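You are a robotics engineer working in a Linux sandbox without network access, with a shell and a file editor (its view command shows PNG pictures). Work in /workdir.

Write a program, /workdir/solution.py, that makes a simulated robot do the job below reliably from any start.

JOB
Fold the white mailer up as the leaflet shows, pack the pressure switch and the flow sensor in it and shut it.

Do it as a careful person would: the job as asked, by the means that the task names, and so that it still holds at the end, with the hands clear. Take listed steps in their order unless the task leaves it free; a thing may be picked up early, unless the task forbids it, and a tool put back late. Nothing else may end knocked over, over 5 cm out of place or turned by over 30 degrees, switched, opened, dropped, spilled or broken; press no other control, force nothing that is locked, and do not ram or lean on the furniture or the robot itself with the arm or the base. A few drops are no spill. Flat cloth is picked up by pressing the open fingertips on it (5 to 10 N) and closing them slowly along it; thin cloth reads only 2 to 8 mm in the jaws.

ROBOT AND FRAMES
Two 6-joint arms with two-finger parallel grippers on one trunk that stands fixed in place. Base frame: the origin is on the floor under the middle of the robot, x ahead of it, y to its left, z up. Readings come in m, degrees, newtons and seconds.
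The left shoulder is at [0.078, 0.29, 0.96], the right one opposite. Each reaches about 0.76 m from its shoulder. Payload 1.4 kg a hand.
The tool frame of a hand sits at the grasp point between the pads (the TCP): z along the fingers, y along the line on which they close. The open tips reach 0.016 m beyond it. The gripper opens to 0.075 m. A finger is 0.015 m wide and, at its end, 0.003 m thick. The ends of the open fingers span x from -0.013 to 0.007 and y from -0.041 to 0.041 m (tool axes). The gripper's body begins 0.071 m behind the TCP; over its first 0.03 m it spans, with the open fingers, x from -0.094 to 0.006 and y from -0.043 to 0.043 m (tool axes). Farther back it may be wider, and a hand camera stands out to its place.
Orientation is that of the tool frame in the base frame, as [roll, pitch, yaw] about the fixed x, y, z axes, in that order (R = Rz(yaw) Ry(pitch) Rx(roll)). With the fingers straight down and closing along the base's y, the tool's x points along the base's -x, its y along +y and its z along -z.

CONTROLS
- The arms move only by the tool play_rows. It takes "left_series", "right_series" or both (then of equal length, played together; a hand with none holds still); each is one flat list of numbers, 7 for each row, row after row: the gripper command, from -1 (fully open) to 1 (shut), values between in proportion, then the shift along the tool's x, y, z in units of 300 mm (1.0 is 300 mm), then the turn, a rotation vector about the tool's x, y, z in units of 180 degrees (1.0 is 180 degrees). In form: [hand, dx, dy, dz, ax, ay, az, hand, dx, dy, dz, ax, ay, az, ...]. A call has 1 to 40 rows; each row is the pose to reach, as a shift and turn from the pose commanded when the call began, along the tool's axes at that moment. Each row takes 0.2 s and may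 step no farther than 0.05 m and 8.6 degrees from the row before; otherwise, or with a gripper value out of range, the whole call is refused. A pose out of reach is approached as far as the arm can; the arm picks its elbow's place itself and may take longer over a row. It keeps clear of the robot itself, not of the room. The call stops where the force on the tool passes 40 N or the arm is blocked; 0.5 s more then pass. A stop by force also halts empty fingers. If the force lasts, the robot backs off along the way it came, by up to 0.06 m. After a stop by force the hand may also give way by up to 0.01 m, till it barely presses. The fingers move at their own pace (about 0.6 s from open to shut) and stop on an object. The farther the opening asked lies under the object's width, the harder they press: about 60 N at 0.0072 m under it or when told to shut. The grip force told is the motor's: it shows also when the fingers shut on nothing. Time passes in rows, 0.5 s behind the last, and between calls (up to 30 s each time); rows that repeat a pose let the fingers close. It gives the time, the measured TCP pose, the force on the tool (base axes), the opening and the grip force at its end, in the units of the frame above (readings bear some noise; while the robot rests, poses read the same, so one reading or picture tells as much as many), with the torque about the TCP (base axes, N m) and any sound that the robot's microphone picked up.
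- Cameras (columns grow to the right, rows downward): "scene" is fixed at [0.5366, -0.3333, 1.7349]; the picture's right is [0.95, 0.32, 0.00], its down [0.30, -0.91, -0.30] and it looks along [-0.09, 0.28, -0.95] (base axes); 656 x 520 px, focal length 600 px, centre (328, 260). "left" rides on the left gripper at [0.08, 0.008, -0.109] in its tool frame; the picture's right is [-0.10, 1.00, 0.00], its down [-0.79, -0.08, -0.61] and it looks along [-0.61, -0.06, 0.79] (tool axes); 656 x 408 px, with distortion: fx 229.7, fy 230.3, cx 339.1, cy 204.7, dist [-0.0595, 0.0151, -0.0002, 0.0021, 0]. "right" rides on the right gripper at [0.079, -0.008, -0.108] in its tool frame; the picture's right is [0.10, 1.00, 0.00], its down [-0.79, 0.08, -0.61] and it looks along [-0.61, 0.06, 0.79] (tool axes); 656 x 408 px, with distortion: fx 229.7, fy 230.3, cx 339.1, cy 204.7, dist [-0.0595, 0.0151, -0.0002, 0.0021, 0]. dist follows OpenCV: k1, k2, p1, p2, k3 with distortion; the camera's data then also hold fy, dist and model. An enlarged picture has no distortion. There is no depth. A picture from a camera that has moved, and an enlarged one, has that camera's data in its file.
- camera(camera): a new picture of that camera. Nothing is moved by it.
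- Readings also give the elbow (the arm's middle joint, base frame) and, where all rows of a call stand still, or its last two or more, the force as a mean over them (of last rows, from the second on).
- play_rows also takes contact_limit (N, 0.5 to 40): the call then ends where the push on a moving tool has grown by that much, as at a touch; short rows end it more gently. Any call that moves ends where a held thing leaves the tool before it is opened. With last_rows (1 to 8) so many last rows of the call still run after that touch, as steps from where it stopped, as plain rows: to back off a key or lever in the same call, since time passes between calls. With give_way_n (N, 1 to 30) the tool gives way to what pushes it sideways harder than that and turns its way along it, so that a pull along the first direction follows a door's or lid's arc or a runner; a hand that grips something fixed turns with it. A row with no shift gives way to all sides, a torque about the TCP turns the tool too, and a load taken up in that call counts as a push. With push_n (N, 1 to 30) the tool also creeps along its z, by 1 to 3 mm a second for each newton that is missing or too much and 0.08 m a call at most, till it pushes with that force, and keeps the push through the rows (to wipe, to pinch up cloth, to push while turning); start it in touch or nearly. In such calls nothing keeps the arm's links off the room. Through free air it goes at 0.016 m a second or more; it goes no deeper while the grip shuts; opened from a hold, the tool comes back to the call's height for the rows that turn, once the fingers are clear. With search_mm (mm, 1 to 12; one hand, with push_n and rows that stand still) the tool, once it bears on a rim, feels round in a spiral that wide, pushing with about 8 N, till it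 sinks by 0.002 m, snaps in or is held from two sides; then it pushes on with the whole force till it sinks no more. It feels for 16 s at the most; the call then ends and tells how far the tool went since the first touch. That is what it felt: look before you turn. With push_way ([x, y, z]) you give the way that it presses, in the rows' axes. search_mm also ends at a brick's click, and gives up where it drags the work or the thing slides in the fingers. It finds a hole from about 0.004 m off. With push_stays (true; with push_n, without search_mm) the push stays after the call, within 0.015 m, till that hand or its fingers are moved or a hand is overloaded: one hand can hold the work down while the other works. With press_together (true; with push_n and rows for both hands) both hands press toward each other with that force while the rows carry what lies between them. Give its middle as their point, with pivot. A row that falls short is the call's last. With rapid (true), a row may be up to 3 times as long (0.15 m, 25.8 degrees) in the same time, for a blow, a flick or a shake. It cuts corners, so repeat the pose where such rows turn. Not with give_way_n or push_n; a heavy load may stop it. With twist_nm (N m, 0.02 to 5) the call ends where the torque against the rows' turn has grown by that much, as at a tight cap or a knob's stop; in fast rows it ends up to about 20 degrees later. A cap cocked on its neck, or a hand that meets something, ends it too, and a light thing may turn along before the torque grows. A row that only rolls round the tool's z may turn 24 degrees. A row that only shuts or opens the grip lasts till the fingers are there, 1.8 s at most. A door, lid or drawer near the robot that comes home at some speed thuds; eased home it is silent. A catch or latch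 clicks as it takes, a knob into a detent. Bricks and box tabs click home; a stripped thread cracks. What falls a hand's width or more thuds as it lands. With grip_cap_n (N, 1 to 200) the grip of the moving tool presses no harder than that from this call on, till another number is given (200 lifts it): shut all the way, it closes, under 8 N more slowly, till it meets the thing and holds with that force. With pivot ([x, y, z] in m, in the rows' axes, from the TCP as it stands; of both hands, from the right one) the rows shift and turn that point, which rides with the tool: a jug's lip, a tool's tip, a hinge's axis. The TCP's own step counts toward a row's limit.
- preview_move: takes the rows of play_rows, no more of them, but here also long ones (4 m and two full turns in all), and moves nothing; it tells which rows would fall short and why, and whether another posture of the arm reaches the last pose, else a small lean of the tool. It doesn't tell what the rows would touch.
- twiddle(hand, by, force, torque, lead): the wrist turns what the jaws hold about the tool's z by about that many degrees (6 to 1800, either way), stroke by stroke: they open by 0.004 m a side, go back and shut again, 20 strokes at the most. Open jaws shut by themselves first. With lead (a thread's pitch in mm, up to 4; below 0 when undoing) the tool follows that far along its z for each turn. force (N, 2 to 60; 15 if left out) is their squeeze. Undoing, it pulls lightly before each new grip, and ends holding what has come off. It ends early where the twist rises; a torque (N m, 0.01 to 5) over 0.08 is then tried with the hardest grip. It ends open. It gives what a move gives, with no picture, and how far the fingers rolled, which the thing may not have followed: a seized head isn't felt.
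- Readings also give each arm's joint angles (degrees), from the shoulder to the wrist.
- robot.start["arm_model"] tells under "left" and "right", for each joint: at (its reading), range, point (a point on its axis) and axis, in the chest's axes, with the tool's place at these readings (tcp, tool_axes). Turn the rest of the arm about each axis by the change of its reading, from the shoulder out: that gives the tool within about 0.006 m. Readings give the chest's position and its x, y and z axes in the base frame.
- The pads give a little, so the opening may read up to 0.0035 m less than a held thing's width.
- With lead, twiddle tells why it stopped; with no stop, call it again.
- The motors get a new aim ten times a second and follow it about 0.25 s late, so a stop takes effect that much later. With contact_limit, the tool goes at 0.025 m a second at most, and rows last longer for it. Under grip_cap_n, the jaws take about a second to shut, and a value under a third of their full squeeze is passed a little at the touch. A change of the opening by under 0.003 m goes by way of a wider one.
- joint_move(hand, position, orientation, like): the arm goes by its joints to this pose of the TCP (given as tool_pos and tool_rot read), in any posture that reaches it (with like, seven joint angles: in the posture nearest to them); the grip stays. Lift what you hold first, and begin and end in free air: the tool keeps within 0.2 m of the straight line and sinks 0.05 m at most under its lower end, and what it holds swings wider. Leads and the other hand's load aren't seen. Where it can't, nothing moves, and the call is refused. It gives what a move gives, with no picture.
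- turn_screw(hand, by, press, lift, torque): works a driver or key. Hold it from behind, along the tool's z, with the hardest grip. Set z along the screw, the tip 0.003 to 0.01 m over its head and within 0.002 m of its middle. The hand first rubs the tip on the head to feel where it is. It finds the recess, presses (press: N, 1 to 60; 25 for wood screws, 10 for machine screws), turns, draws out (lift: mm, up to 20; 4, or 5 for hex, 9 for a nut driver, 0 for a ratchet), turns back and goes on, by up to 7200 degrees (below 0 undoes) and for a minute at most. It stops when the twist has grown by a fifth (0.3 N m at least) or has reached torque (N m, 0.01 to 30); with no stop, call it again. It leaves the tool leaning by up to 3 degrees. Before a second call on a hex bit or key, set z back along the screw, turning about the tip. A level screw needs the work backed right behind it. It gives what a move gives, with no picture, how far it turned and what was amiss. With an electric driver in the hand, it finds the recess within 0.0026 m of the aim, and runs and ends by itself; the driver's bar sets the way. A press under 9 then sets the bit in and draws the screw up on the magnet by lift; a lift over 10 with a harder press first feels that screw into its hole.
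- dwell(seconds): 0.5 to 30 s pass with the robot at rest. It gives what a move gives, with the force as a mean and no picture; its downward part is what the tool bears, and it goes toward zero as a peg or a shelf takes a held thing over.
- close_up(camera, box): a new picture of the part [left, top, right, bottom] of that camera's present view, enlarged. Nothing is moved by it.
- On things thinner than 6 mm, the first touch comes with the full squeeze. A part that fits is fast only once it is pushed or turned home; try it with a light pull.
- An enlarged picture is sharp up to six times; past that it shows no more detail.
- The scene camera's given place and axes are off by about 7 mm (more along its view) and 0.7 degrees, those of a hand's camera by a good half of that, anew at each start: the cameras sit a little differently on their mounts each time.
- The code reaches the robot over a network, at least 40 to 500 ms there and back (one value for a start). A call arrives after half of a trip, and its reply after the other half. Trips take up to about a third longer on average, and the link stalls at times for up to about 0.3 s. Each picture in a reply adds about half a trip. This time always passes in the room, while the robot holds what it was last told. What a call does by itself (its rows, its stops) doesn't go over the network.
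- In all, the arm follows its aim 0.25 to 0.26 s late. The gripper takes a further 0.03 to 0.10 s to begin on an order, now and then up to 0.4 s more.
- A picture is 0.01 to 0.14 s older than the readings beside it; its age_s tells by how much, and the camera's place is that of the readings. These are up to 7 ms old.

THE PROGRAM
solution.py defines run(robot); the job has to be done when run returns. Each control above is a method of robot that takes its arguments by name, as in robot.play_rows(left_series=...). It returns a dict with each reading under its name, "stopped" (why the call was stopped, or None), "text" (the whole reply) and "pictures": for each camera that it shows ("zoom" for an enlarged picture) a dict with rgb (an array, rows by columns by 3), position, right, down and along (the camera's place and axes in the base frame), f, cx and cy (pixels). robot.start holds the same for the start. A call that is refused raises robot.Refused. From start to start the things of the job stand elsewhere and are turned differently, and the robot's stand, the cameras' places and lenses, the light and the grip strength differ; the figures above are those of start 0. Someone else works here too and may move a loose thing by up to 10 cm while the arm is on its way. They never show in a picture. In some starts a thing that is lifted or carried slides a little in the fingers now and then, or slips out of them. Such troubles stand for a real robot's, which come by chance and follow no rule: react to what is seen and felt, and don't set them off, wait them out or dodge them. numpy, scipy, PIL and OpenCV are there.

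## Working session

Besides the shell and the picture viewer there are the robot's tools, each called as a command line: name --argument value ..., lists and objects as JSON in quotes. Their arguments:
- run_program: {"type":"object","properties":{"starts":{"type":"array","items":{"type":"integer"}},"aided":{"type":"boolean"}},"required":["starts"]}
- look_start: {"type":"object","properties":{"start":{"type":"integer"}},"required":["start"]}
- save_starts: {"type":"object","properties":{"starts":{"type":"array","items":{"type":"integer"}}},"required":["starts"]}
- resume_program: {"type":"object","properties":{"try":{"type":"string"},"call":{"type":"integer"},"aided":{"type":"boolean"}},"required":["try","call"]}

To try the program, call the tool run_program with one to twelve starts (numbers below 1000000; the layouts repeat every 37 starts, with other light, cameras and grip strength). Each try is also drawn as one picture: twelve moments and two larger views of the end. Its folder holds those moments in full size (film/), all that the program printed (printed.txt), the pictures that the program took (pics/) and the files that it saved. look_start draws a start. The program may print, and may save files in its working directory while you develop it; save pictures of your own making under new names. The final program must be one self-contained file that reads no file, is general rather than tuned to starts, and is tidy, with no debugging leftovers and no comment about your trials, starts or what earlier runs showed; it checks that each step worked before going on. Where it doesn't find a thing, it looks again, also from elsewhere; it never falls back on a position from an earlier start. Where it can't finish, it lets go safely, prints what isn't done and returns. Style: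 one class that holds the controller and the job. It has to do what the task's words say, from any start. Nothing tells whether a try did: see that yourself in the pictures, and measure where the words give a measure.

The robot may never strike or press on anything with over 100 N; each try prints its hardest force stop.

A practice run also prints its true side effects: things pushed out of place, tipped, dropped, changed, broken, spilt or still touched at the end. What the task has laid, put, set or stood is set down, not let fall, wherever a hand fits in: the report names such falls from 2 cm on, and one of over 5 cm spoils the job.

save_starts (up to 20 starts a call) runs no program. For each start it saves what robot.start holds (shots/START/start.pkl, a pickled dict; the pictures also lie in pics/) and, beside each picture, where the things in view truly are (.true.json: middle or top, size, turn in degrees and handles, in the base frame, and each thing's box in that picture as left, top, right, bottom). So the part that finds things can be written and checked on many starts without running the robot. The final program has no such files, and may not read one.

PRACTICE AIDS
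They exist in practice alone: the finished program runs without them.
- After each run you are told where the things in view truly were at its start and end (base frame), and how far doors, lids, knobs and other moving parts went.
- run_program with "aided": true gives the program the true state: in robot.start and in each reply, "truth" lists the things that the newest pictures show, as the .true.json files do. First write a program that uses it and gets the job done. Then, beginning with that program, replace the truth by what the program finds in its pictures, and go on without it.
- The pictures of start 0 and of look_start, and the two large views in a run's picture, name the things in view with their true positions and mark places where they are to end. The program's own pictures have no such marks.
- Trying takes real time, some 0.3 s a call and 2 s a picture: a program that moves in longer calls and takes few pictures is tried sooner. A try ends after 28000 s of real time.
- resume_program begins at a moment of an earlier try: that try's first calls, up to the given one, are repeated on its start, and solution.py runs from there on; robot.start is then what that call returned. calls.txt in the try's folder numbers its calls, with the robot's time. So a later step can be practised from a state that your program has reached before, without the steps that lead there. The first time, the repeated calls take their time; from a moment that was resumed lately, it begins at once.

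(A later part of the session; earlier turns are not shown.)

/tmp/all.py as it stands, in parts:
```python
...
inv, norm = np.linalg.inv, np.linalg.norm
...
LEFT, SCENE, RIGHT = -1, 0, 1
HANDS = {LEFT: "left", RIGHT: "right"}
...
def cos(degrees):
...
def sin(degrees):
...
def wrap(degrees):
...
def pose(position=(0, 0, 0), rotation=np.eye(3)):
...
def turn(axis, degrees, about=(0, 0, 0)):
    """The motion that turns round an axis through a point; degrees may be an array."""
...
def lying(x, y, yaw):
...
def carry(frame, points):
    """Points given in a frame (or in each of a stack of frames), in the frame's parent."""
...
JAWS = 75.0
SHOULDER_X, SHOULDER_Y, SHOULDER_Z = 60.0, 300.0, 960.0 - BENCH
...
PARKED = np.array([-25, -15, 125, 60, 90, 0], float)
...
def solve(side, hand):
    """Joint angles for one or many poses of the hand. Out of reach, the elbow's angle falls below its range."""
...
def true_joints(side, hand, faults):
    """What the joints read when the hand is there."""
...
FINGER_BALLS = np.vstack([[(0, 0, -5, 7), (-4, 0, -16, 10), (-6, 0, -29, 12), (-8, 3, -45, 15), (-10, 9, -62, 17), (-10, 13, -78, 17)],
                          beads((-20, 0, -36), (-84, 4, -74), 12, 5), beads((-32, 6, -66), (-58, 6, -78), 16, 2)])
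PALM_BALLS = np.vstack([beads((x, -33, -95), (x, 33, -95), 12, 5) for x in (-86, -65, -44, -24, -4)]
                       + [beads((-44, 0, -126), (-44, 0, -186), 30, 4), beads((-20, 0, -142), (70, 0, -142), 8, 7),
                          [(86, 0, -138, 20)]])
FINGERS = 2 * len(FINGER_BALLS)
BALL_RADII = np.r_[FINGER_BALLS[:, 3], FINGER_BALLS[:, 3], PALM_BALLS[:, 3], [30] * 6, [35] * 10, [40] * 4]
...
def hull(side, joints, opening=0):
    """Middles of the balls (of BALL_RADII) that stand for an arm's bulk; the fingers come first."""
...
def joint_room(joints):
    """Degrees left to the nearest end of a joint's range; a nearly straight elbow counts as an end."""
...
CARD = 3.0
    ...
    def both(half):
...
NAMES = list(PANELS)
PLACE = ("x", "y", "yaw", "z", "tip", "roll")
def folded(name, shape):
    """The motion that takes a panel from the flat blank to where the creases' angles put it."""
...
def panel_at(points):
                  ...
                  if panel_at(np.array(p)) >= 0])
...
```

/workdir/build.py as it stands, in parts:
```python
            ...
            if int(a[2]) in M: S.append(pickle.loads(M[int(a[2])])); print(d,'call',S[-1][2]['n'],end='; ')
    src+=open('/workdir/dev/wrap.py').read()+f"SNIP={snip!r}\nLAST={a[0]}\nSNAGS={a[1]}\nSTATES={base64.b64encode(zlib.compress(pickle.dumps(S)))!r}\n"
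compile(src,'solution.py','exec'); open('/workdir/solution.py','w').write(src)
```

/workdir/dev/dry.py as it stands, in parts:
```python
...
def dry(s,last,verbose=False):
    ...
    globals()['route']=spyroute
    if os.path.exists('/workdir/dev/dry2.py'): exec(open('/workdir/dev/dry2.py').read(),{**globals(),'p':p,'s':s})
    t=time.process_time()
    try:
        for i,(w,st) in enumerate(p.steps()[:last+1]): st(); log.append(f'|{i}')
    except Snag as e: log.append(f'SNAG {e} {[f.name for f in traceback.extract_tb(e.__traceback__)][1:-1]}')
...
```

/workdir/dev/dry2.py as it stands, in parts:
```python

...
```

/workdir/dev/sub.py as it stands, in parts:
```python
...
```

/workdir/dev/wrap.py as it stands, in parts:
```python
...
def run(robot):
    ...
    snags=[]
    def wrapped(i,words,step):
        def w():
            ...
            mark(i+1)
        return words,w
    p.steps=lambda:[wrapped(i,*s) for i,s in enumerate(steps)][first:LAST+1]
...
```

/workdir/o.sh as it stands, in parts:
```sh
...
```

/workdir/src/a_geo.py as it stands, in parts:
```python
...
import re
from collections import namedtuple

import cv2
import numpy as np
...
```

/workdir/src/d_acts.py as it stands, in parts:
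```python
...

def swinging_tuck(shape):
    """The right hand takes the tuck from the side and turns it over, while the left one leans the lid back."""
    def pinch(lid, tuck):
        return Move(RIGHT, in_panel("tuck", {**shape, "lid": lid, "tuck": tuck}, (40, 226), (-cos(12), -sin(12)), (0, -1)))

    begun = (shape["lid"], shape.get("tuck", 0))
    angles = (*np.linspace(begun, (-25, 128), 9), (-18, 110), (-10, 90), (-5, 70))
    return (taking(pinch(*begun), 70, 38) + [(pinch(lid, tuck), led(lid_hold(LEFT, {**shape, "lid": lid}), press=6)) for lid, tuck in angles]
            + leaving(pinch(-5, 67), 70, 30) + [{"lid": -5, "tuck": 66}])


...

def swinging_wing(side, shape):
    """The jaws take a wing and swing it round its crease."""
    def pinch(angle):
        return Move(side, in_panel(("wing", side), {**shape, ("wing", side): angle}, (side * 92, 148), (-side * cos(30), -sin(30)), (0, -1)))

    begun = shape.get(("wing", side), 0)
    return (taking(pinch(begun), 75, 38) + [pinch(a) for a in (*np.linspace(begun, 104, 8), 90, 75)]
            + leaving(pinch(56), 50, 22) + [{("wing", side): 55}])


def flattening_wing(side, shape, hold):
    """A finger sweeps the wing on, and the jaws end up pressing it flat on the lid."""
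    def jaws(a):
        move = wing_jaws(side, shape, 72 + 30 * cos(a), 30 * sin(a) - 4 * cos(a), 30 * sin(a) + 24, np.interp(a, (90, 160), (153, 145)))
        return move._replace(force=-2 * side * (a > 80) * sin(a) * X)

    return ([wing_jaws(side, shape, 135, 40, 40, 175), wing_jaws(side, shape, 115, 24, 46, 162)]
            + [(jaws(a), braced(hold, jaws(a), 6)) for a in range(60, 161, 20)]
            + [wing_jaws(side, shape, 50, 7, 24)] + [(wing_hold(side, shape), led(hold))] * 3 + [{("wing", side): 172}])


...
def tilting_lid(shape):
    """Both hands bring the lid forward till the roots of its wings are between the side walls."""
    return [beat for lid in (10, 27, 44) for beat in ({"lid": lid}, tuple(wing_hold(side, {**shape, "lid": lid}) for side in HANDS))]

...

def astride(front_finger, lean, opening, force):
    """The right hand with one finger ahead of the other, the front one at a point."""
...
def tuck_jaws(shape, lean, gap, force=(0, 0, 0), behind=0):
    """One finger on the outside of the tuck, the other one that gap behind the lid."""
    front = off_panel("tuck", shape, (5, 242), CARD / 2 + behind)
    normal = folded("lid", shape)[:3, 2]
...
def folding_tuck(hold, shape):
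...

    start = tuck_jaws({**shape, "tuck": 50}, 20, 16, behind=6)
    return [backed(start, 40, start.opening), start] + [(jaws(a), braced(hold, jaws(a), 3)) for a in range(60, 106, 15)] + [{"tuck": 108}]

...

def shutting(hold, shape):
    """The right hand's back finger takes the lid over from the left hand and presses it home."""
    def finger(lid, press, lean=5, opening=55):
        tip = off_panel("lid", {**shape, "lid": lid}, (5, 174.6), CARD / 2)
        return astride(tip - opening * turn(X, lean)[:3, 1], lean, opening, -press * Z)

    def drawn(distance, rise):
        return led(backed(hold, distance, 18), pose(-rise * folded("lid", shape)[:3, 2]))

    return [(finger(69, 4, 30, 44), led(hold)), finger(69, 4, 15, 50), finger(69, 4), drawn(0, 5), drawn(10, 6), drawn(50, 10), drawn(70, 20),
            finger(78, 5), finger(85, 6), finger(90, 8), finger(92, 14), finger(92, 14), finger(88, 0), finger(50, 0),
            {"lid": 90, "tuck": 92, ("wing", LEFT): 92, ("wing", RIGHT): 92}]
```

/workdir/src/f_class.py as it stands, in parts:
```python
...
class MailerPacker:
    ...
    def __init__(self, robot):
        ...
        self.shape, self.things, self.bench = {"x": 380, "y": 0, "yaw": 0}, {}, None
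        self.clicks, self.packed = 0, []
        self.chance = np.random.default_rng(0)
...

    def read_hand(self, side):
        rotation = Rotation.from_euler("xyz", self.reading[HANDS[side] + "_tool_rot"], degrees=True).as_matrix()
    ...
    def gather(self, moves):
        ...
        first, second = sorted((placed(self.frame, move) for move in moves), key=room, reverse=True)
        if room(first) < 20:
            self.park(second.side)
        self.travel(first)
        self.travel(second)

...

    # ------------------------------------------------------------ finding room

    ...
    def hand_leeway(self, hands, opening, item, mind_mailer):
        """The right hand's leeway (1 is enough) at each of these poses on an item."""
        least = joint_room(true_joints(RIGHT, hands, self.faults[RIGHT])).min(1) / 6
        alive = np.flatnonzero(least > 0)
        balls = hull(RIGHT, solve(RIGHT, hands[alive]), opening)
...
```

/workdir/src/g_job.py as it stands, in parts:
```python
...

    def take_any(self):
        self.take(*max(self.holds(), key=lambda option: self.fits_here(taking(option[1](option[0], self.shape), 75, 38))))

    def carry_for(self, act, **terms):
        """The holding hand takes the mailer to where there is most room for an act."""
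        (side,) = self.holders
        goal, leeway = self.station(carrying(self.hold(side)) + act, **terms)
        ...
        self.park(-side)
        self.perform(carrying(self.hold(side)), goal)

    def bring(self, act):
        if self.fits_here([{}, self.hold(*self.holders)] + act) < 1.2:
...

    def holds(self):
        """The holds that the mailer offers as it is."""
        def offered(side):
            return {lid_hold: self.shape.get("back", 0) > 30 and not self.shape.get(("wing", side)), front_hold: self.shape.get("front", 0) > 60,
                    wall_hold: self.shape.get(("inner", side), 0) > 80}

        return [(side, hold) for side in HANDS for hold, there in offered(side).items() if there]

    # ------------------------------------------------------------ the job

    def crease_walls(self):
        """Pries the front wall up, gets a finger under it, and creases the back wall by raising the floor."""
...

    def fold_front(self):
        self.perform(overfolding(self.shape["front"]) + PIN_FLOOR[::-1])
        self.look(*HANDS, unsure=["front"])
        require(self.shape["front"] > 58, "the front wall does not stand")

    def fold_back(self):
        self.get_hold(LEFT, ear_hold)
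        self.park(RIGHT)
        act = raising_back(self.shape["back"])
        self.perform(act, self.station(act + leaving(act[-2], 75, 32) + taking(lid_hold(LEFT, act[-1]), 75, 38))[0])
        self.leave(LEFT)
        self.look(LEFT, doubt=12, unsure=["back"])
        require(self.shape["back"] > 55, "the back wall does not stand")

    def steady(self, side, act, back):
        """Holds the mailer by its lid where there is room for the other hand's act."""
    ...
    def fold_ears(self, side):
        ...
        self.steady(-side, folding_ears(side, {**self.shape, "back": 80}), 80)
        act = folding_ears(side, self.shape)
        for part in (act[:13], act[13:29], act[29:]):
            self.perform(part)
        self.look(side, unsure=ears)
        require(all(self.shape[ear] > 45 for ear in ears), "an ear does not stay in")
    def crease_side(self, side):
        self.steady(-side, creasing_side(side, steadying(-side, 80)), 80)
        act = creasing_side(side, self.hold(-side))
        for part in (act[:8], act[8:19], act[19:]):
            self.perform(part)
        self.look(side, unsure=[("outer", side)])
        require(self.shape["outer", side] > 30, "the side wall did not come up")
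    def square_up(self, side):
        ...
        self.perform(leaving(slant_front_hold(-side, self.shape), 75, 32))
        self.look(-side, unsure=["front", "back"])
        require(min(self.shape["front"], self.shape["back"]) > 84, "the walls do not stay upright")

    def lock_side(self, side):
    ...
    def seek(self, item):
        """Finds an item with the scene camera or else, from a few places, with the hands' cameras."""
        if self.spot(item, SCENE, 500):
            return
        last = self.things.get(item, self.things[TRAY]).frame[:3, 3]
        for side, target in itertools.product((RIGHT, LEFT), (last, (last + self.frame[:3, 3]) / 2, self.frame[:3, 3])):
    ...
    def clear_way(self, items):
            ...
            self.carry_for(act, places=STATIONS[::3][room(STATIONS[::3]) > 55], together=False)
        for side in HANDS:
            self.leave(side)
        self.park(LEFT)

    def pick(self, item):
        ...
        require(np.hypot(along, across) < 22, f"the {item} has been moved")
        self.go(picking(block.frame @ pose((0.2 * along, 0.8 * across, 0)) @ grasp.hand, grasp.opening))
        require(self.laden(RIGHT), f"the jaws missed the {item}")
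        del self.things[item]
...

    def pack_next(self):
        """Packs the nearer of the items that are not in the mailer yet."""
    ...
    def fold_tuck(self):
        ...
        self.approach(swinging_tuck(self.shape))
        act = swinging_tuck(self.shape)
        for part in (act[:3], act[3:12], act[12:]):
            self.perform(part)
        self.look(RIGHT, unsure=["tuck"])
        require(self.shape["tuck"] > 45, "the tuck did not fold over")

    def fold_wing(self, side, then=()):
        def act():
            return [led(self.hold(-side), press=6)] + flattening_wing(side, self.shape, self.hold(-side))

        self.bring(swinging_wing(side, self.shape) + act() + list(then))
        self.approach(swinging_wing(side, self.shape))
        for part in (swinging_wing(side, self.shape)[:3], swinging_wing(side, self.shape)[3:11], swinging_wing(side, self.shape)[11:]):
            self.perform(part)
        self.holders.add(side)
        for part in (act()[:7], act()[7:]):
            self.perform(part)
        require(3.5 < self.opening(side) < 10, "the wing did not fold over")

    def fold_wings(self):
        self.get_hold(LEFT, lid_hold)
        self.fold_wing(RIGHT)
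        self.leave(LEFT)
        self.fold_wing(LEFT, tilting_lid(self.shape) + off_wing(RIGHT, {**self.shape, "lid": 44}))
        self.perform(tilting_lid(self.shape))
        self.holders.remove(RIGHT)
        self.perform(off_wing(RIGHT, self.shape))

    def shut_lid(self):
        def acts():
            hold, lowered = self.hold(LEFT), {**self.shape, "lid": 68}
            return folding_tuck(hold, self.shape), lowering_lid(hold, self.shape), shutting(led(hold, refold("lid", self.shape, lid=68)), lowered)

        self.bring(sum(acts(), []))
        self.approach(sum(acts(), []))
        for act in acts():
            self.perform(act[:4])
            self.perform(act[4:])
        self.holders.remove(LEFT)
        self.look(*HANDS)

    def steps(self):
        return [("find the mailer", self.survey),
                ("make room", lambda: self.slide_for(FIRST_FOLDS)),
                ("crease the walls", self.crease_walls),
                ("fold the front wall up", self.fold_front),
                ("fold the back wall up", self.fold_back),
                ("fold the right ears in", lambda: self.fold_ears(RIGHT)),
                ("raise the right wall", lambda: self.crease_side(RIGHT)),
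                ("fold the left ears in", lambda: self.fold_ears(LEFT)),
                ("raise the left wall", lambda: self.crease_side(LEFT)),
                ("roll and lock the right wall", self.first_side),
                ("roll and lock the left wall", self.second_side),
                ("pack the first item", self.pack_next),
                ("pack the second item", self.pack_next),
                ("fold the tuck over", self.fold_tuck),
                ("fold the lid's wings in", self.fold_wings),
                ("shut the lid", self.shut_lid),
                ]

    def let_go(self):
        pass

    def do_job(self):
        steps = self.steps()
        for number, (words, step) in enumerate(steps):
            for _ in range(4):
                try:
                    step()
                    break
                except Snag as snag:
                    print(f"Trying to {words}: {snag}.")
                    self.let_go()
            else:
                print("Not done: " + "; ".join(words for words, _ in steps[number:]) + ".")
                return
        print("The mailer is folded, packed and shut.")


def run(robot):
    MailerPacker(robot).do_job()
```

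```bash
cd /workdir; sh o.sh 101
```

```text
# 101_start3
== 13 fold the tuck over 534.3
247 approach: LOOK 0.87/799 topR~85(80) inR~95
248 take: L(-56 58 110)-1-1+1 o2.2 F1 box(-1, -1, 1, 0)
   station 360,160,-74 0.5 from 418,29,-78
249 carry_for: L(-56 58 110)+2+1+1 o1.9 F3 box(4, -1, 0, 0)
252 approach: box(3, -1, 0, 0) LOOK 0.88/556 topR~86(80) inR~94(99)
253 fold_tuck: R(40 67 175)+0-0+1 o1.9 F4 box(2, -1, 0, 0)
254 fold_tuck: L(-56 75 105)+3+18-2 o2.2 F6 R(40 75 142)+4+5+2 o2.2 F8 box(0, 7, -4, 25) lid=9 tuck=116 front?
255 fold_tuck: L(-56 57 110)+1+1-0 o2.2 F3 R(108 31 172)+0+1-3 o30.0 F3 box(2, -2, -1, 4) lid=-0 tuck=59 front?
257 fold_tuck: box(4, -2, -1, 4) front? LOOK 0.77/676 lid~-5(-0) topR~84(80) inR~94(99)
== 14 fold the lid's wings in 566.7
260 approach: box(1, -2, -1, 3) front? LOOK 0.81/695 topR~85(80) inR~95(99)
261 fold_wing: R(92 57 98)+1-0+0 o1.9 F2 box(1, -2, -1, 4) front?
262 fold_wing: R(67 37 99)-8+1+1 o7.4 F35 box(-17, 2, -5, 6) tuck=54 wingL=12 wingR=88 front?
263 fold_wing: R(107 6 127)-0+2-0 o22.1 F2 box(0, -8, 0, 8) lid=2 tuck=46 wingL=1 wingR=46 front?
264 fold_wing: L(-59 57 110)+1-1-1 o2.2 F3 R(57 54 100)-0-2+2 o50.2 F4 box(0, -7, 0, 6) wingR=128 front?
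265 fold_wing: L(-59 57 110)-2+3+0 o2.2 F5 R(52 55 93)-1+0+4 o4.6 F6 box(-3, -4, -1, 7) tuck=42 wingR=172 front?
266 leave: L(-120 61 153)-0-1+1 o32.2 F2 box(-4, -2, -2, 6) tuck=46 front?
   station 420,40,-82 2.6 from 361,156,-74
268 carry_for: R(52 55 93)-5-0+5 o4.6 F4 box(-13, -2, -3, 5)
271 approach: box(1, -4, 0, 5) front? LOOK 0.81/683 lid~-2(1) topL~77(81) topR~87(80) inR~95(99)
274 approach: box(2, -2, 0, 4) LOOK 0.78/679 topL~77(81) topR~88(80) inR~95(99)
275 fold_wing: L(-92 56 98)-0-1-1 o1.9 F1 box(3, -3, 0, 4) front?
276 fold_wing: L(-67 37 99)+1-2-1 o1.9 F2 box(4, -2, 0, 3) lid=-1 tuck=40 wingL=102 front?
277 fold_wing: L(-107 6 126)-0+1+0 o22.1 F3 tuck=46 wingL=51 front?
278 fold_wing: L(-57 53 100)+0-0+1 o49.9 F3 R(64 57 93)-4-1+2 o4.6 F8 box(5, -1, 0, 4) wingL=121 front?
279 fold_wing: L(-52 54 93)+2+1+2 o4.8 F4 R(64 57 93)-3-0+4 o4.6 F1 box(6, -2, 1, 4) wingL=172 front?
280 fold_wings: L(-52 28 83)-1+0+1 o4.8 F7 R(52 28 83)-0-1+2 o4.6 F9 box(0, 4, 0, 0) lid=44 front?
281 fold_wings: R(125 4 117)+1+1-0 o26.4 F2 box(1, 6, 1, 0) wingR=103 front?
== 15 shut the lid 630.6
   station 450,52,-94 0.8 from 419,55,-85
283 carry_for: L(-52 28 83)-0+1+2 o4.8 F4 box(4, 6, 3, 1)
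286 approach: box(4, -1, 0, 1) LOOK 0.82/409 topL~77(81) topR~87(80) inR~95(99)
287 shut_lid: L(-52 24 83)-0+1+1 o4.8 F4 R(5 -29 123)+3-1+1 o39.8 F4 box(3, -1, 0, 0) tuck=77
288 shut_lid: L(-52 24 83)+0+0+0 o4.8 F3 R(5 -18 108)+4-2+2 o39.8 F9 box(2, 0, 1, 0) tuck=100
289 shut_lid: L(-52 16 71)-0+1+1 o4.8 F5 R(5 -23 77)+1+1+0 o43.9 F4 box(-1, 3, 2, 0) lid=66 tuck=108
290 shut_lid: L(-52 15 68)-1-0+1 o4.8 F4 R(5 -24 70)+1+0+0 o45.1 F4 box(-1, 4, 2, 0) lid=69
291 shut_lid: L(-52 17 72)-1+0+1 o17.8 F1 R(5 -39 80)+1+5+0 o55.2 F3 box(0, 3, 2, 0) tuck=100 wingL=166 front=86
292 shut_lid: L(-113 -9 101)+0-1-2 o17.8 F2 R(5 -28 99)+0+0+1 o55.2 F4 box(1, 1, 3, 0) lid=92 tuck=88 wingL=103 front=83
295 shut_lid: box(-2, 0, 0, 0) LOOK 0.81/493 front~90(83) tuck~93(88) inL~102(98) wingL~92(103) topR~85(80) inR~95(99) wingR~89(103)
== end t=659 cpu=12
```

```bash
cd /workdir; ls runs/101_start3/pics | grep png | tr '\n' ' '; P=runs/101_start3/pics; python3 mont.py 3 0.8 $(ls $P/*png | sed -n '5,8p') $(ls $P/*png | tail -2)
```

```text
306_left.png 307_zoom.png 311_right.png 312_zoom.png 317_right.png 318_zoom.png 320_right.png 321_zoom.png 332_left.png 333_zoom.png 335_left.png 336_zoom.png 348_right.png 349_zoom.png 357_left.png 358_right.png 359_zoom.png 
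```

View /workdir/v/a.png

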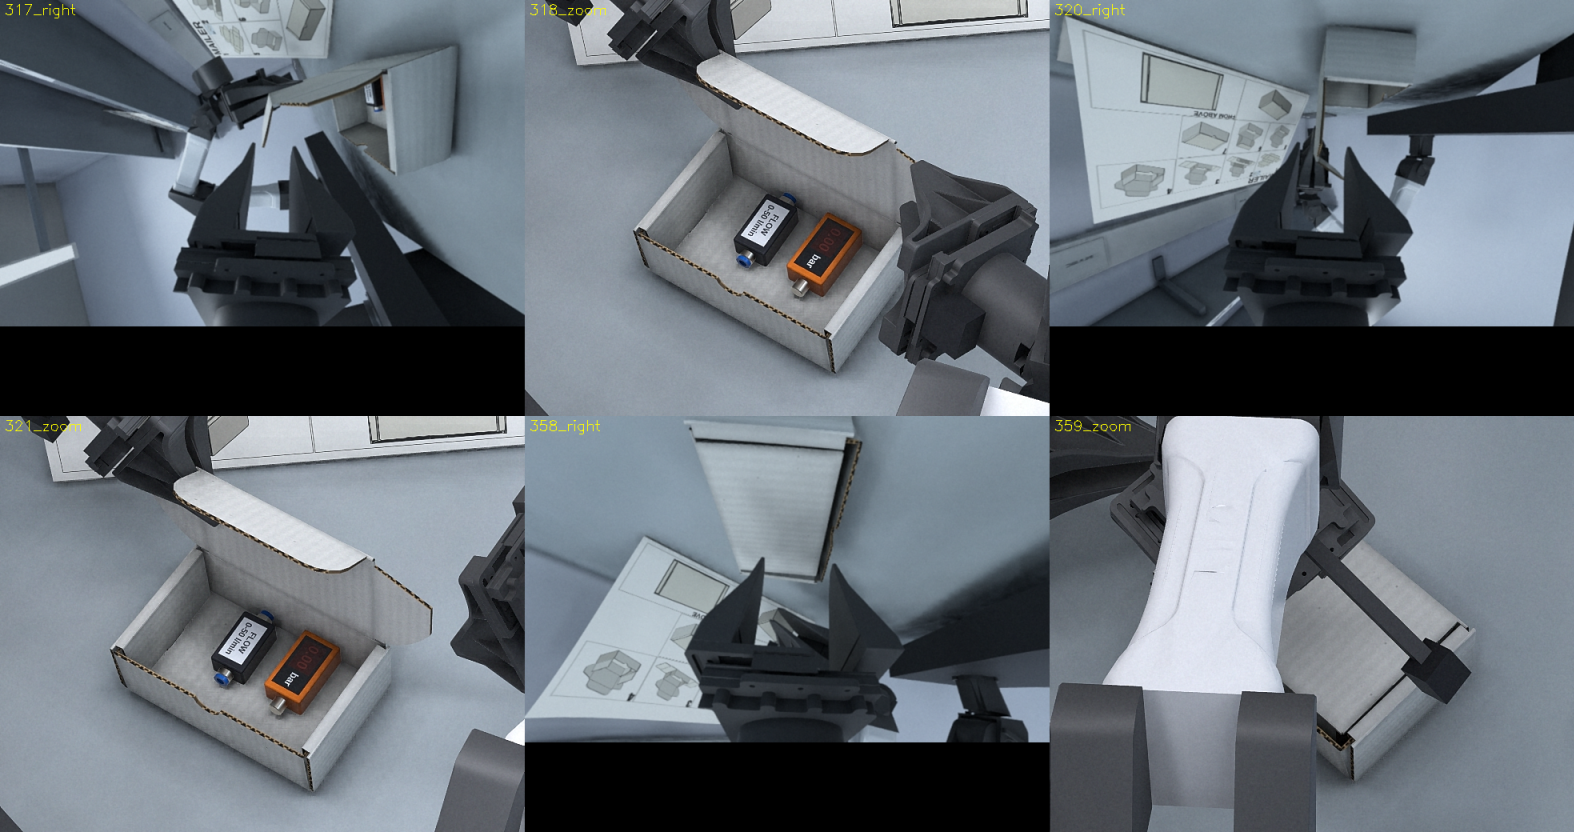

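```bash
cd /workdir; cat > /tmp/s.py <<'E'
exec(open('dev/tools.py').read())
for k,s in (('c262',1),('c276',-1)):
    p=state('101',k); print(p.reading[HANDS[s]+'_ft_force'],p.reading[HANDS[s]+'_wrist_torque'],p.reading[HANDS[-s]+'_ft_force'],solve(s,p.hand(s)))
    B=p.balls(s); print([(n,int((block_room(b,B)-BALL_RADII).min()),(block_room(b,B)-BALL_RADII).argmin()) for n,b in dict(p.things,t=TRUNK).items()],arms_room(B,p.balls(-s)),(B[:,2]-BALL_RADII).min())
    d=cKDTree(card_points(p.shape)).query(B)[0]-BALL_RADII; print(d[FINGERS:].round())
E
python3 /tmp/s.py
```

```text
[-13.0, -32.7, 2.1] [5.49, -2.1, 3.68] [11.0, 28.2, -2.7] [ 59.8  40.5  91.9   9.4 132.8  47.4]
[('leaflet', 220, np.int64(0)), ('tray', 262, np.int64(13)), ('t', 71, np.int64(62))] 85.37037098843535 90.50961131636055
[ 48.  39.  34.  32.  33.  42.  31.  24.  21.  20.  43.  33.  25.  21.  17.  51.  42.  35.  31.  26.  64.  56.  51.  46.  41.  36.  55.  75.  94.  80.  86.  95. 104.  96.  90.  85.  66.  87.  88.  92.  88. 119. 152.
 141. 154. 147. 179. 211. 245. 279. 313. 348. 383. 398. 394. 384. 378.]
[-1.7, 1.5, -0.2] [0.09, -0.12, -0.17] [-0.8, 0.5, 1.5] [ 39.   21.2 125.5  -5.1 134.4  39.8]
[('leaflet', 192, np.int64(0)), ('tray', 259, np.int64(13)), ('t', 113, np.int64(62))] 84.7730767843029 84.19811773985423
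[ 21.  24.  27.  34.  44.  18.  21.  26.  33.  43.  27.  31.  35.  41.  50.  42.  45.  49.  54.  61.  60.  63.  66.  70.  76.  42.  60.  79.  98.  89.  98. 108. 101.  94.  88.  84.  67.  88.  86.  87.  86. 118. 152.
 155. 140. 147. 179. 212. 246. 280. 315. 350. 385. 353. 357. 366. 380.]
```

```bash
cd /workdir; python3 - <<'E'
exec(open('dev/sub.py').read())
sub('d','(side * 92, 148), (-side * cos(30), -sin(30))','(side * 92, 146), (-side * cos(24), -sin(24))')
sub('d','np.linspace(begun, 104, 8), 90, 75)]','np.linspace(begun, 90, 7), 75, 60)]')
sub('d','leaving(pinch(56), 50, 22) + [{("wing", side): 55}]','leaving(pinch(48), 50, 22) + [{("wing", side): 47}]')
sub('d','wing_jaws(side, shape, 135, 40, 40, 175), wing_jaws(side, shape, 115, 24, 46, 162)','wing_jaws(side, shape, 135, 30, 36, 170), wing_jaws(side, shape, 118, 17, 42, 160)')
sub('d','for a in range(60, 161, 20)]','for a in range(40, 161, 20)]')
sub('d','np.interp(a, (90, 160), (153, 145)))','np.interp(a, (90, 160), (149, 143)))')
redef('d','swinging_tuck','''
def swinging_tuck(shape):
    """The right hand takes the tuck from the side and turns it over, while the left one holds the lid."""
    def pinch(angle):
        return Move(RIGHT, in_panel("tuck", {**shape, "tuck": angle}, (40, 226), (-cos(12), -sin(12)), (0, -1)))

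    begun = shape.get("tuck", 0)
    return (taking(pinch(begun), 70, 38) + [led(lid_hold(LEFT, shape), press=6)] + [pinch(a) for a in (*np.linspace(begun, 104, 8), 90, 75, 60)]
            + leaving(pinch(53), 70, 30) + [{"tuck": 53}])
''')
sub('d','start = tuck_jaws({**shape, "tuck": 50}, 20, 16, behind=6)','start = tuck_jaws({**shape, "tuck": 42}, 20, 16, behind=6)')
sub('d','for a in range(60, 106, 15)]','for a in range(45, 106, 15)]')
redef('d','shutting','''
def shutting(hold, shape):
    """The right hand's back finger takes the lid over and presses it home; its front finger then sets the front wall upright."""
    def finger(lid, press, lean=5, opening=55):
        tip = off_panel("lid", {**shape, "lid": lid}, (TUCK_U, 174.6), CARD / 2)
        return astride(tip - opening * turn(X, lean)[:3, 1], lean, opening, -press * Z)

    def drawn(distance, rise):
        return led(backed(hold, distance, 18), pose(-rise * folded("lid", shape)[:3, 2]))

    return ([(finger(69, 4, 30, 44), led(hold)), finger(69, 4, 15, 50), finger(69, 4), drawn(0, 5), drawn(10, 6), drawn(50, 10), drawn(70, 20)]
            + [finger(78, 5), finger(85, 6), finger(90, 8), finger(92, 12), finger(92, 12), finger(92, 10, 18, 58)] + [finger(92, 10, 18, 37)] * 3
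            + [finger(92, 6, 18, 58), finger(88, 0, 18, 58), finger(45, 0, 18, 58), {"lid": 91, "tuck": 90, ("wing", LEFT): 95, ("wing", RIGHT): 95}])
''')
sub('d','off_panel("tuck", shape, (5, 242)','off_panel("tuck", shape, (TUCK_U, 242)')
sub('d','def astride(','TUCK_U = 17  # Beside the front wall\'s thumb notch.\n\n\ndef astride(')
sub('g','''        for part in (swinging_wing(side, self.shape)[:3], swinging_wing(side, self.shape)[3:11], swinging_wing(side, self.shape)[11:]):''','''        for part in (swinging_wing(side, self.shape)[:10], swinging_wing(side, self.shape)[10:]):''')
sub('g','(act[:3], act[3:12], act[12:])','(act[:12], act[12:])')
E
cat > /tmp/s.py <<'E'
exec(open('dev/tools.py').read())
p=state('099','c259')
box={k:v for k,v in p.shape.items() if k not in PLACE}; box.update(back=90,front=90,lid=-6,tuck=0)
study([box,lid_hold(LEFT,box)]+swinging_tuck(box),[3,4,17,25]); clear(swinging_tuck(box),box)
box['tuck']=58
for a in (swinging_wing(RIGHT,box),flattening_wing(RIGHT,box,lid_hold(LEFT,box))):
    P=card_points(box); T=cKDTree(P[np.r_[RIM_PANEL,panel_at(SHEET)]==NAMES.index('tuck')]); f=FINGER_BALLS
    print([int(min((T.query(carry(m.hand,np.vstack([(f[:,:3]+m.opening/2*Y)*(1,k,1),PALM_BALLS[:,:3]])))[0]-np.r_[f[:,3],PALM_BALLS[:,3]]).min() for k in (1,-1))) for b in a if not isinstance(b,dict) for m in moves_of(b) if m.side==1])
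low={**box,'lid':44}; hold=wing_hold(LEFT,low)
C=[low,hold]+folding_tuck(hold,low)+lowering_lid(hold,low)+shutting(wing_hold(LEFT,{**low,'lid':68}),{**low,'lid':68}); study(C,[3,4,17,25]); why(world(3),C,np.array([450,52,-94.]),2.5)
E
python3 /tmp/s.py; grep "^25\|^33\|^18" /tmp/dry.txt | cut -c1-60
```

```text
3:1.2/4@380,196,-82  4:2.1/101@420,208,-86  17:1.9/85@400,220,-82  25:1.7/46@350,244,-74
 card 24@11 bench 94@11 fingers 112@3
[96, 42, 40, 40, 39, 34, 28, 21, 14, 5, 14, 21, 27, 22, 63]
[73, 58, 35, 27, 18, 8, -1, -8, -8, -8, -4, -4, -4]
3:1.6/324@440,-92,-110  4:1.1/5@460,148,-86  17:1.1/2@460,148,-86  25:1.4/3@370,4,-110
[450.  52. -94.] {'arms': (1.6, 14), 'Lj4-': (0.8, 14), 'Lj3+': (2.4, 22)}
18 0.5@380,52,-2 s s |1 |2 |3 2.1@320,232,-26 1.0@420,-20,-8
25 -0.5@350,88,-26 s s lack54:__init__/__init__/slide_for/sl
33 0.5@350,40,-34 s s |1 |2 |3 1.9@340,100,-42 2.7@530,100,-
```

```bash
cd /workdir; python3 - <<'E'
exec(open('dev/sub.py').read())
sub('f','''        least = joint_room(true_joints(RIGHT, hands, self.faults[RIGHT])).min(1) / 6
''','''        way = np.array([move.hand for move in picking(hands, opening)[:3]])
        least = joint_room(true_joints(RIGHT, way, self.faults[RIGHT])).min((0, 2)) / 6
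''')
E
cat > /tmp/s.py <<'E'
import sys; sys.argv=['x']
exec(open('dev/dry.py').read())
p=dry(25,1); print(p.place,p.hand(RIGHT)[:3,3],solve(RIGHT,p.hand(RIGHT)),p.hand(LEFT)[:3,3],solve(LEFT,p.hand(LEFT)),arms_room(p.balls(1),p.balls(-1)))
B=hull(RIGHT,PARKED); print({k:(b.frame[:3,3],(block_room(b,B)-BALL_RADII).min()) for k,b in p.things.items()},arms_room(B,p.balls(-1)),p.W.L)
E
python3 /tmp/s.py
```

```text
25 -0.5@350,88,-26 s s lack54:slide_for/slide/gather/park SNAG the right arm has no free way ['<lambda>', 'slide_for', '<lambda>', 'slide', 'gather', 'park', 'travel'] t=20 n=5 pics=6 cpu=9
[331.8 118.4  -7. ] [351.9 282.2  83. ] [63.4 66.1 43.2 28.7 90.   0. ] [500.5  97.7  83. ] [24.7 44.7 74.5 43.2 90.   0. ] 7.444671648267814
{'leaflet': (array([576.6, 468.6,  80.8]), np.float64(713.6280192123281)), 'tray': (array([531.3, -78.4,   0. ]), np.float64(366.3530321752106)), 'pressure switch': (array([573., -92.,   4.]), np.float64(435.6527242879053)), 'flow sensor': (array([487., -65.,   4.]), np.float64(405.21144706978157))} 447.3951439735599 {'mailer': (362.0, 96.0, 48.0), 'sensor': (487.0, -65.0, 67.0), 'switch': (573.0, -92.0, 77.0)}
```

```bash
cd /workdir; python3 - <<'E'
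exec(open('dev/sub.py').read())
redef('g','crease_walls','''
    def get_under_front(self):
        """Pries the front wall off the bench and gets a finger of the right hand under it."""
        self.slide_for(FIRST_FOLDS)
        self.gather((PRY_DOWN[0], UNDER_FRONT[0]))
        self.approach(FIRST_FOLDS[1:])
        self.travel(placed(self.frame, UNDER_FRONT[0]))
        self.perform(PRY_DOWN + UNDER_FRONT[:2])
        self.perform(PRY_UP, grip=14)
        self.perform(UNDER_FRONT[2:], grip=14)
        self.perform(PRY_OFF)
''')
redef('g','fold_front','''
    def fold_front(self):
        """On the way, the back wall gets its first crease: it is pinned down while the floor is raised."""
        self.get_under_front()
        if self.angle("back") > 22:
            self.begin(PIN_FLOOR)
        else:
            self.begin(PIN_BACK + RAISE_FLOOR)
            self.perform(PIN_BACK[:0:-1] + LAY_FLOOR)
        self.look(RIGHT, unsure=["front", "back"])
        require(self.angle("back") > 22, "the walls did not come up")
        self.perform(overfolding(self.angle("front")) + PIN_FLOOR[::-1])
        self.look(*HANDS, unsure=["front"])
        require(self.angle("front") > 58, "the front wall does not stand")
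''')
sub('f','''    def read_hand(self''','''    def angle(self, crease):
        return self.shape.get(crease, 0)

    def read_hand(self''')
redef('g','holds','''
    def holds(self):
        """The holds that the mailer offers as it is."""
        def offered(side):
            return {lid_hold: self.angle("back") > 30 and self.angle(("wing", side)) < 20,
                    front_hold: self.angle("front") > 55 and self.angle("lid") < 15,
                    wall_hold: self.angle(("inner", side)) > 80}

        return [(side, hold) for side in HANDS for hold, there in offered(side).items() if there]
''')
redef('g','take_any','''
    def take_any(self):
        leeways = {(side, hold): self.fits_here(taking(hold(side, self.shape), 75, 38)) for side, hold in self.holds()}
        require(max(leeways.values(), default=-1) > -0.6, "the mailer lies where no hand can take it")
        self.take(*max(leeways, key=leeways.get))
''')
sub('g','''        self.perform(carrying(self.hold(side)), goal)
''','''        self.perform(carrying(self.hold(side)), goal)
        require(self.opening(side) > 0.8, "the mailer has slipped out of the jaws")
''')
sub('g','''        act = folding_ears(side, self.shape)
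        for part in (act[:13], act[13:29], act[29:]):
            self.perform(part)
''','''        self.perform(folding_ears(side, self.shape))
''')
sub('g','''        act = creasing_side(side, self.hold(-side))
        for part in (act[:8], act[8:19], act[19:]):
            self.perform(part)
''','''        self.perform(creasing_side(side, self.hold(-side)))
''')
sub('g','''        self.look(-side, unsure=["front", "back"])
        require(min(self.shape["front"], self.shape["back"]) > 84, "the walls do not stay upright")
''','''        self.look(-side, unsure=["front", "back"])
        require(min(self.angle("front"), self.angle("back")) > 81, "the walls do not stay upright")
''')
sub('g','''        self.go(picking(block.frame @ pose((0.2 * along, 0.8 * across, 0)) @ grasp.hand, grasp.opening))
''','''        self.last_pick = picking(block.frame @ pose((0.2 * along, 0.8 * across, 0)) @ grasp.hand, grasp.opening)
        self.go(self.last_pick)
''')
sub('f','self.clicks, self.packed = 0, []','self.clicks, self.packed, self.last_pick = 0, {}, None')
redef('g','pack_next','''
    def note_if_packed(self, item):
        """An item that was just seen counts as packed if it lies in the mailer, clear of the lid's flaps and of the other bay."""
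        block = self.things[item]
        u, v, _ = carry(inv(self.frame) @ block.frame, CORNERS * block.size).T
        if np.abs(u).max() < 60 and -44 < v.min() and v.max() < 54 and (self.packed or min(u.max(), -u.min()) < 8):
            self.packed[item] = u.mean()
            del self.things[item]

    def pack_next(self):
        """Packs the nearer of the items that are not in the mailer yet."""
        count, items = len(self.packed), [item for item in ITEMS if item not in self.packed]
        self.park(LEFT)
        for item in items:
            self.seek(item)
            self.note_if_packed(item)
        if len(self.packed) > count:
            return
        self.clear_way(items)
        item = min(items, key=lambda item: norm(self.things[item].frame[:2, 3] - (SHOULDER_X, -SHOULDER_Y)))
        bay = next((np.clip(u - 54 * np.sign(u), -36, 36) for u in self.packed.values()), BAYS[0])
        act = stowing(bay, self.pick(item), self.opening(RIGHT))
        self.approach(act)
        require(self.laden(RIGHT), f"the {item} has slipped out of the jaws")
        self.perform(act[:2])
        self.perform(act[2:], grip=7)
        self.things[item] = Block(self.frame @ lying(bay, 0, 90), BLOCKS[item], 0)
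        self.seek(item)
        self.note_if_packed(item)
        require(item in self.packed, f"the {item} does not lie well in the mailer")
''')
sub('g','''        if self.spot(item, SCENE, 500):
            return
''','''        if self.spot(item, SCENE, 500) or self.spot(item, RIGHT, 100):
            return
        for side in HANDS:
            self.leave(side)
        self.park_both()
        if self.spot(item, SCENE, 500):
            return
''')
sub('g','''        act = swinging_tuck(self.shape)
        for part in (act[:12], act[12:]):
            self.perform(part)
''','''        self.perform(swinging_tuck(self.shape))
''')
sub('g','self.shape["tuck"] > 45','self.angle("tuck") > 35')
redef('g','fold_wing','''
    def fold_wing(self, side, then=()):
        """Folds a wing flat on the lid and keeps hold of both."""
        def act():
            holds = [self.hold(holder) for holder in self.holders]
            return swinging_wing(side, self.shape, holds) * (self.angle(("wing", side)) < 38) + flattening_wing(side, self.shape, holds)

        if not self.holders and self.fits_here(act()) < 0.3:
            self.take_any()
            self.carry_for(act(), together=False)
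            self.leave(*self.holders)
            self.park_both()
        if self.holders:
            self.bring(act() + list(then))
        self.approach(act())
        self.perform(act())
        self.holders.add(side)
        require(3.5 < self.opening(side) < 10, "the wing did not fold over")
''')
redef('g','fold_wings','''
    def fold_wings(self):
        """Ends with the lid half down, its right wing inside the box and its left wing in the left hand."""
        if self.angle(("wing", RIGHT)) < 75:
            self.get_hold(LEFT, lid_hold)
        self.fold_wing(RIGHT)
        self.leave(LEFT)
        self.fold_wing(LEFT, tilting_lid(self.shape) + off_wing(RIGHT, {**self.shape, "lid": 44}))
        self.perform(tilting_lid(self.shape))
        self.holders.remove(RIGHT)
        self.perform(off_wing(RIGHT, self.shape))
''')
redef('g','shut_lid','''
    def shut_lid(self):
        def acts():
            hold, lowered = self.hold(LEFT), {**self.shape, "lid": 68}
            return folding_tuck(hold, self.shape), lowering_lid(hold, self.shape), shutting(led(hold, refold("lid", self.shape, lid=68)), lowered)

        self.fold_wings()
        self.bring(sum(acts(), []))
        self.approach(sum(acts(), []))
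        for act in acts():
            self.perform(act)
        self.holders.remove(LEFT)
        self.inspect(["lid"])
        require(self.angle("lid") > 85, "the lid does not stay shut")
''')
sub('d','def swinging_wing(side, shape):','def swinging_wing(side, shape, holds):')
sub('d','return (taking(pinch(begun), 75, 38) + [pinch','return (taking(pinch(begun), 75, 38) + [led(hold, press=4) for hold in holds] + [pinch')
sub('d','def flattening_wing(side, shape, hold):','def flattening_wing(side, shape, holds):')
sub('d','''        move = wing_jaws(side, shape, 72 + 30 * cos(a), 30 * sin(a) - 4 * cos(a), 30 * sin(a) + 24,''','''        reach = np.interp(shape["lid"], (15, 45), (30, 16)) * sin(a)
        move = wing_jaws(side, shape, 72 + 30 * cos(a), reach - 4 * cos(a), reach + 24,''')
sub('d','(jaws(a), braced(hold, jaws(a), 6))','(jaws(a), *(braced(hold, jaws(a), 6) for hold in holds))')
sub('d','(wing_hold(side, shape), led(hold))','(wing_hold(side, shape), *map(led, holds))')
sub('d','for lid in (10, 27, 44) for beat in ({"lid": lid}, tuple','for lid in np.linspace(shape["lid"], 44, 4)[1:]\n            for beat in ({"lid": lid}, tuple')
sub('f','''    # ------------------------------------------------------------ finding room''','''    def park_both(self):
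        with contextlib.suppress(Snag):
            self.park(RIGHT)
        self.park(LEFT)
        self.park(RIGHT)

    # ------------------------------------------------------------ finding room''')
sub('f','''        if room(first) < 20:
            self.park(second.side)
        self.travel(first)
        self.travel(second)''','''        if min(room(first), arms_room(*map(self.balls, HANDS))) < 15:
            self.park_both()
        self.travel(first)
        self.travel(second)''')
sub('f','''        for side in HANDS:
            self.park(side)
        shots =''','''        self.park_both()
        shots =''')
s=open('src/g_job.py').read()
s=s[:s.index('    def steps(self):')]+'''    def steps(self):
        """Each step's words, its method, and the creases that may stand anyhow if it is broken off."""
        walls = ["front", "back"]
        steps = [("find the mailer", self.survey, None),
                 ("make room", lambda: self.slide_for(FIRST_FOLDS), []),
                 ("fold the front wall up", self.fold_front, walls),
                 ("fold the back wall up", self.fold_back, walls)]
        for side in (RIGHT, LEFT):
            ears = [("front ear", side), ("back ear", side)]
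            steps += [(f"fold the {HANDS[side]} ears in", partial(self.fold_ears, side), walls + ears),
                      (f"raise the {HANDS[side]} wall", partial(self.crease_side, side), walls + ears + [("outer", side)])]
        return steps + [("roll and lock the right wall", self.first_side, walls),
                        ("roll and lock the left wall", self.second_side, []),
                        ("pack the first item", self.pack_next, []),
                        ("pack the second item", self.pack_next, []),
                        ("fold the tuck over", self.fold_tuck, ["tuck"]),
                        ("fold the wings in and shut the lid", self.shut_lid, ["lid", "tuck", ("wing", LEFT), ("wing", RIGHT)])]

    def let_go(self):
        """Puts a held item back where it was taken, and draws both hands out of the mailer."""
        if self.laden(RIGHT) and self.last_pick:
            self.go([Move(RIGHT, pose(max(0, 90 - self.hand(RIGHT)[2, 3]) * Z) @ self.hand(RIGHT))])
            self.travel(self.last_pick[-1])
            self.go(self.last_pick[-1:1:-2] + self.last_pick[2:3] * 2 + self.last_pick[1::-1])
        card = cKDTree(card_points(self.shape))
        for side in sorted(HANDS, key=self.holders.__contains__):
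            if card.query(self.hand(side)[:3, 3])[0] < 45:
                move = Move(side, self.hand(side), min(self.opening(side) + 18, JAWS) * (self.opening(side) > 0.8))
                for away in (backed(move, 70, move.opening), led(move, pose(60 * Z))):
                    with contextlib.suppress(Snag):
                        self.go([move, move, away])
                        break
        self.holders.clear()

    def inspect(self, unsure):
        """Looks at the mailer afresh with all three cameras, the hands well clear of it."""
        self.park_both()
        views = []
        for side in HANDS:
            with contextlib.suppress(Snag):
                self.travel(self.vantage(side, carry(self.frame, (0, 20, 40))))
                views.append(self.shot(side).view)
            self.park(side)
        self.make_out(views + [self.shot(SCENE, card_points(self.shape)).view], 20, unsure)

    def do_job(self):
        steps = self.steps()
        for number, (words, step, creases) in enumerate(steps):
            for attempt in range(5):
                try:
                    if attempt and creases is not None:
                        self.let_go()
                        self.inspect(creases)
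                    step()
                    break
                except Snag as snag:
                    print(f"Trying to {words}: {snag}.")
            else:
                with contextlib.suppress(Snag):
                    self.let_go()
                    self.park_both()
                print("Not done: " + "; ".join(step[0] for step in steps[number:]) + ".")
                return
        print("The mailer is folded, packed and shut.")


def run(robot):
    MailerPacker(robot).do_job()
'''
open('src/g_job.py','w').write(s)
sub('a','from collections import namedtuple\n','from collections import namedtuple\nfrom functools import partial\n')
sub('dev/wrap.py','def wrapped(i,words,step):','def wrapped(i,words,step,c):')
sub('dev/wrap.py','return words,w','return words,w,c')
sub('dev/dry.py','(w,st) in','(w,st,_) in')
open('dev/dry2.py','a').write("p.make_out=lambda *a:0\np.shot=lambda *a:Shot(0,0,0,0,0,0)\n")
E
cat > b.sh <<'E'
# brief: snags, stops and the last lines of each try of a run
for f in /workdir/runs/${1}*/out.txt; do echo "#" $(basename $(dirname $f)) $(grep -c SNAG $f) snags, last $(grep '^== [0-9]' $f | tail -1 | cut -c3-24) $(tail -1 $f); grep -B${2:-1} 'SNAG\|Error' $f | grep -v '^--' | cut -c1-230; grep '   ! ' $f | grep -v click | cut -c4-80 | head -4; done
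E
python3 dev/dry.py 13 25 33 | sed 's/__init__\///g'
```

```text
33 0.5@350,40,-34 s s |1 |2 1.9@340,100,-42 2.7@530,100,-30 |3 3.0@350,208,-58 |4 |5 2.6@330,172,-74 2.0@350,-32,-106 |6 |7 2.1@460,52,-110 2.0@500,64,-74 |8 |9 2.6@480,124,-54 |10 |11 1.8@330,232,-78 |12 1.9@410,16,-82 1.6@430,16,-98 |13 t=436 n=126 pics=73 cpu=39
25 -0.5@350,88,-26 s s lack54:slide_for/slide/gather/park_both/park s |1 |2 0.2@300,280,-14 1.1@560,136,-42 |3 1.1@310,244,-54 |4 2.4@330,280,-46 |5 2.6@330,172,-74 2.4@360,-8,-106 |6 |7 1.4@390,64,-110 1.8@410,208,-98 |8 3.0@430,172,-82 2.7@430,124,-78 |9 3.4@420,136,-70 |10 |11 1.5@370,196,-82 |12 1.2@370,64,-86 1.6@360,-8,-110 |13 t=485 n=138 pics=79 cpu=59
```

```bash
cd /workdir; sed -i 's/if len(self.packed) > count:/if len(self.packed) > count or not items:/' src/g_job.py; python3 build.py 13 2
```

```text
(no output)
```

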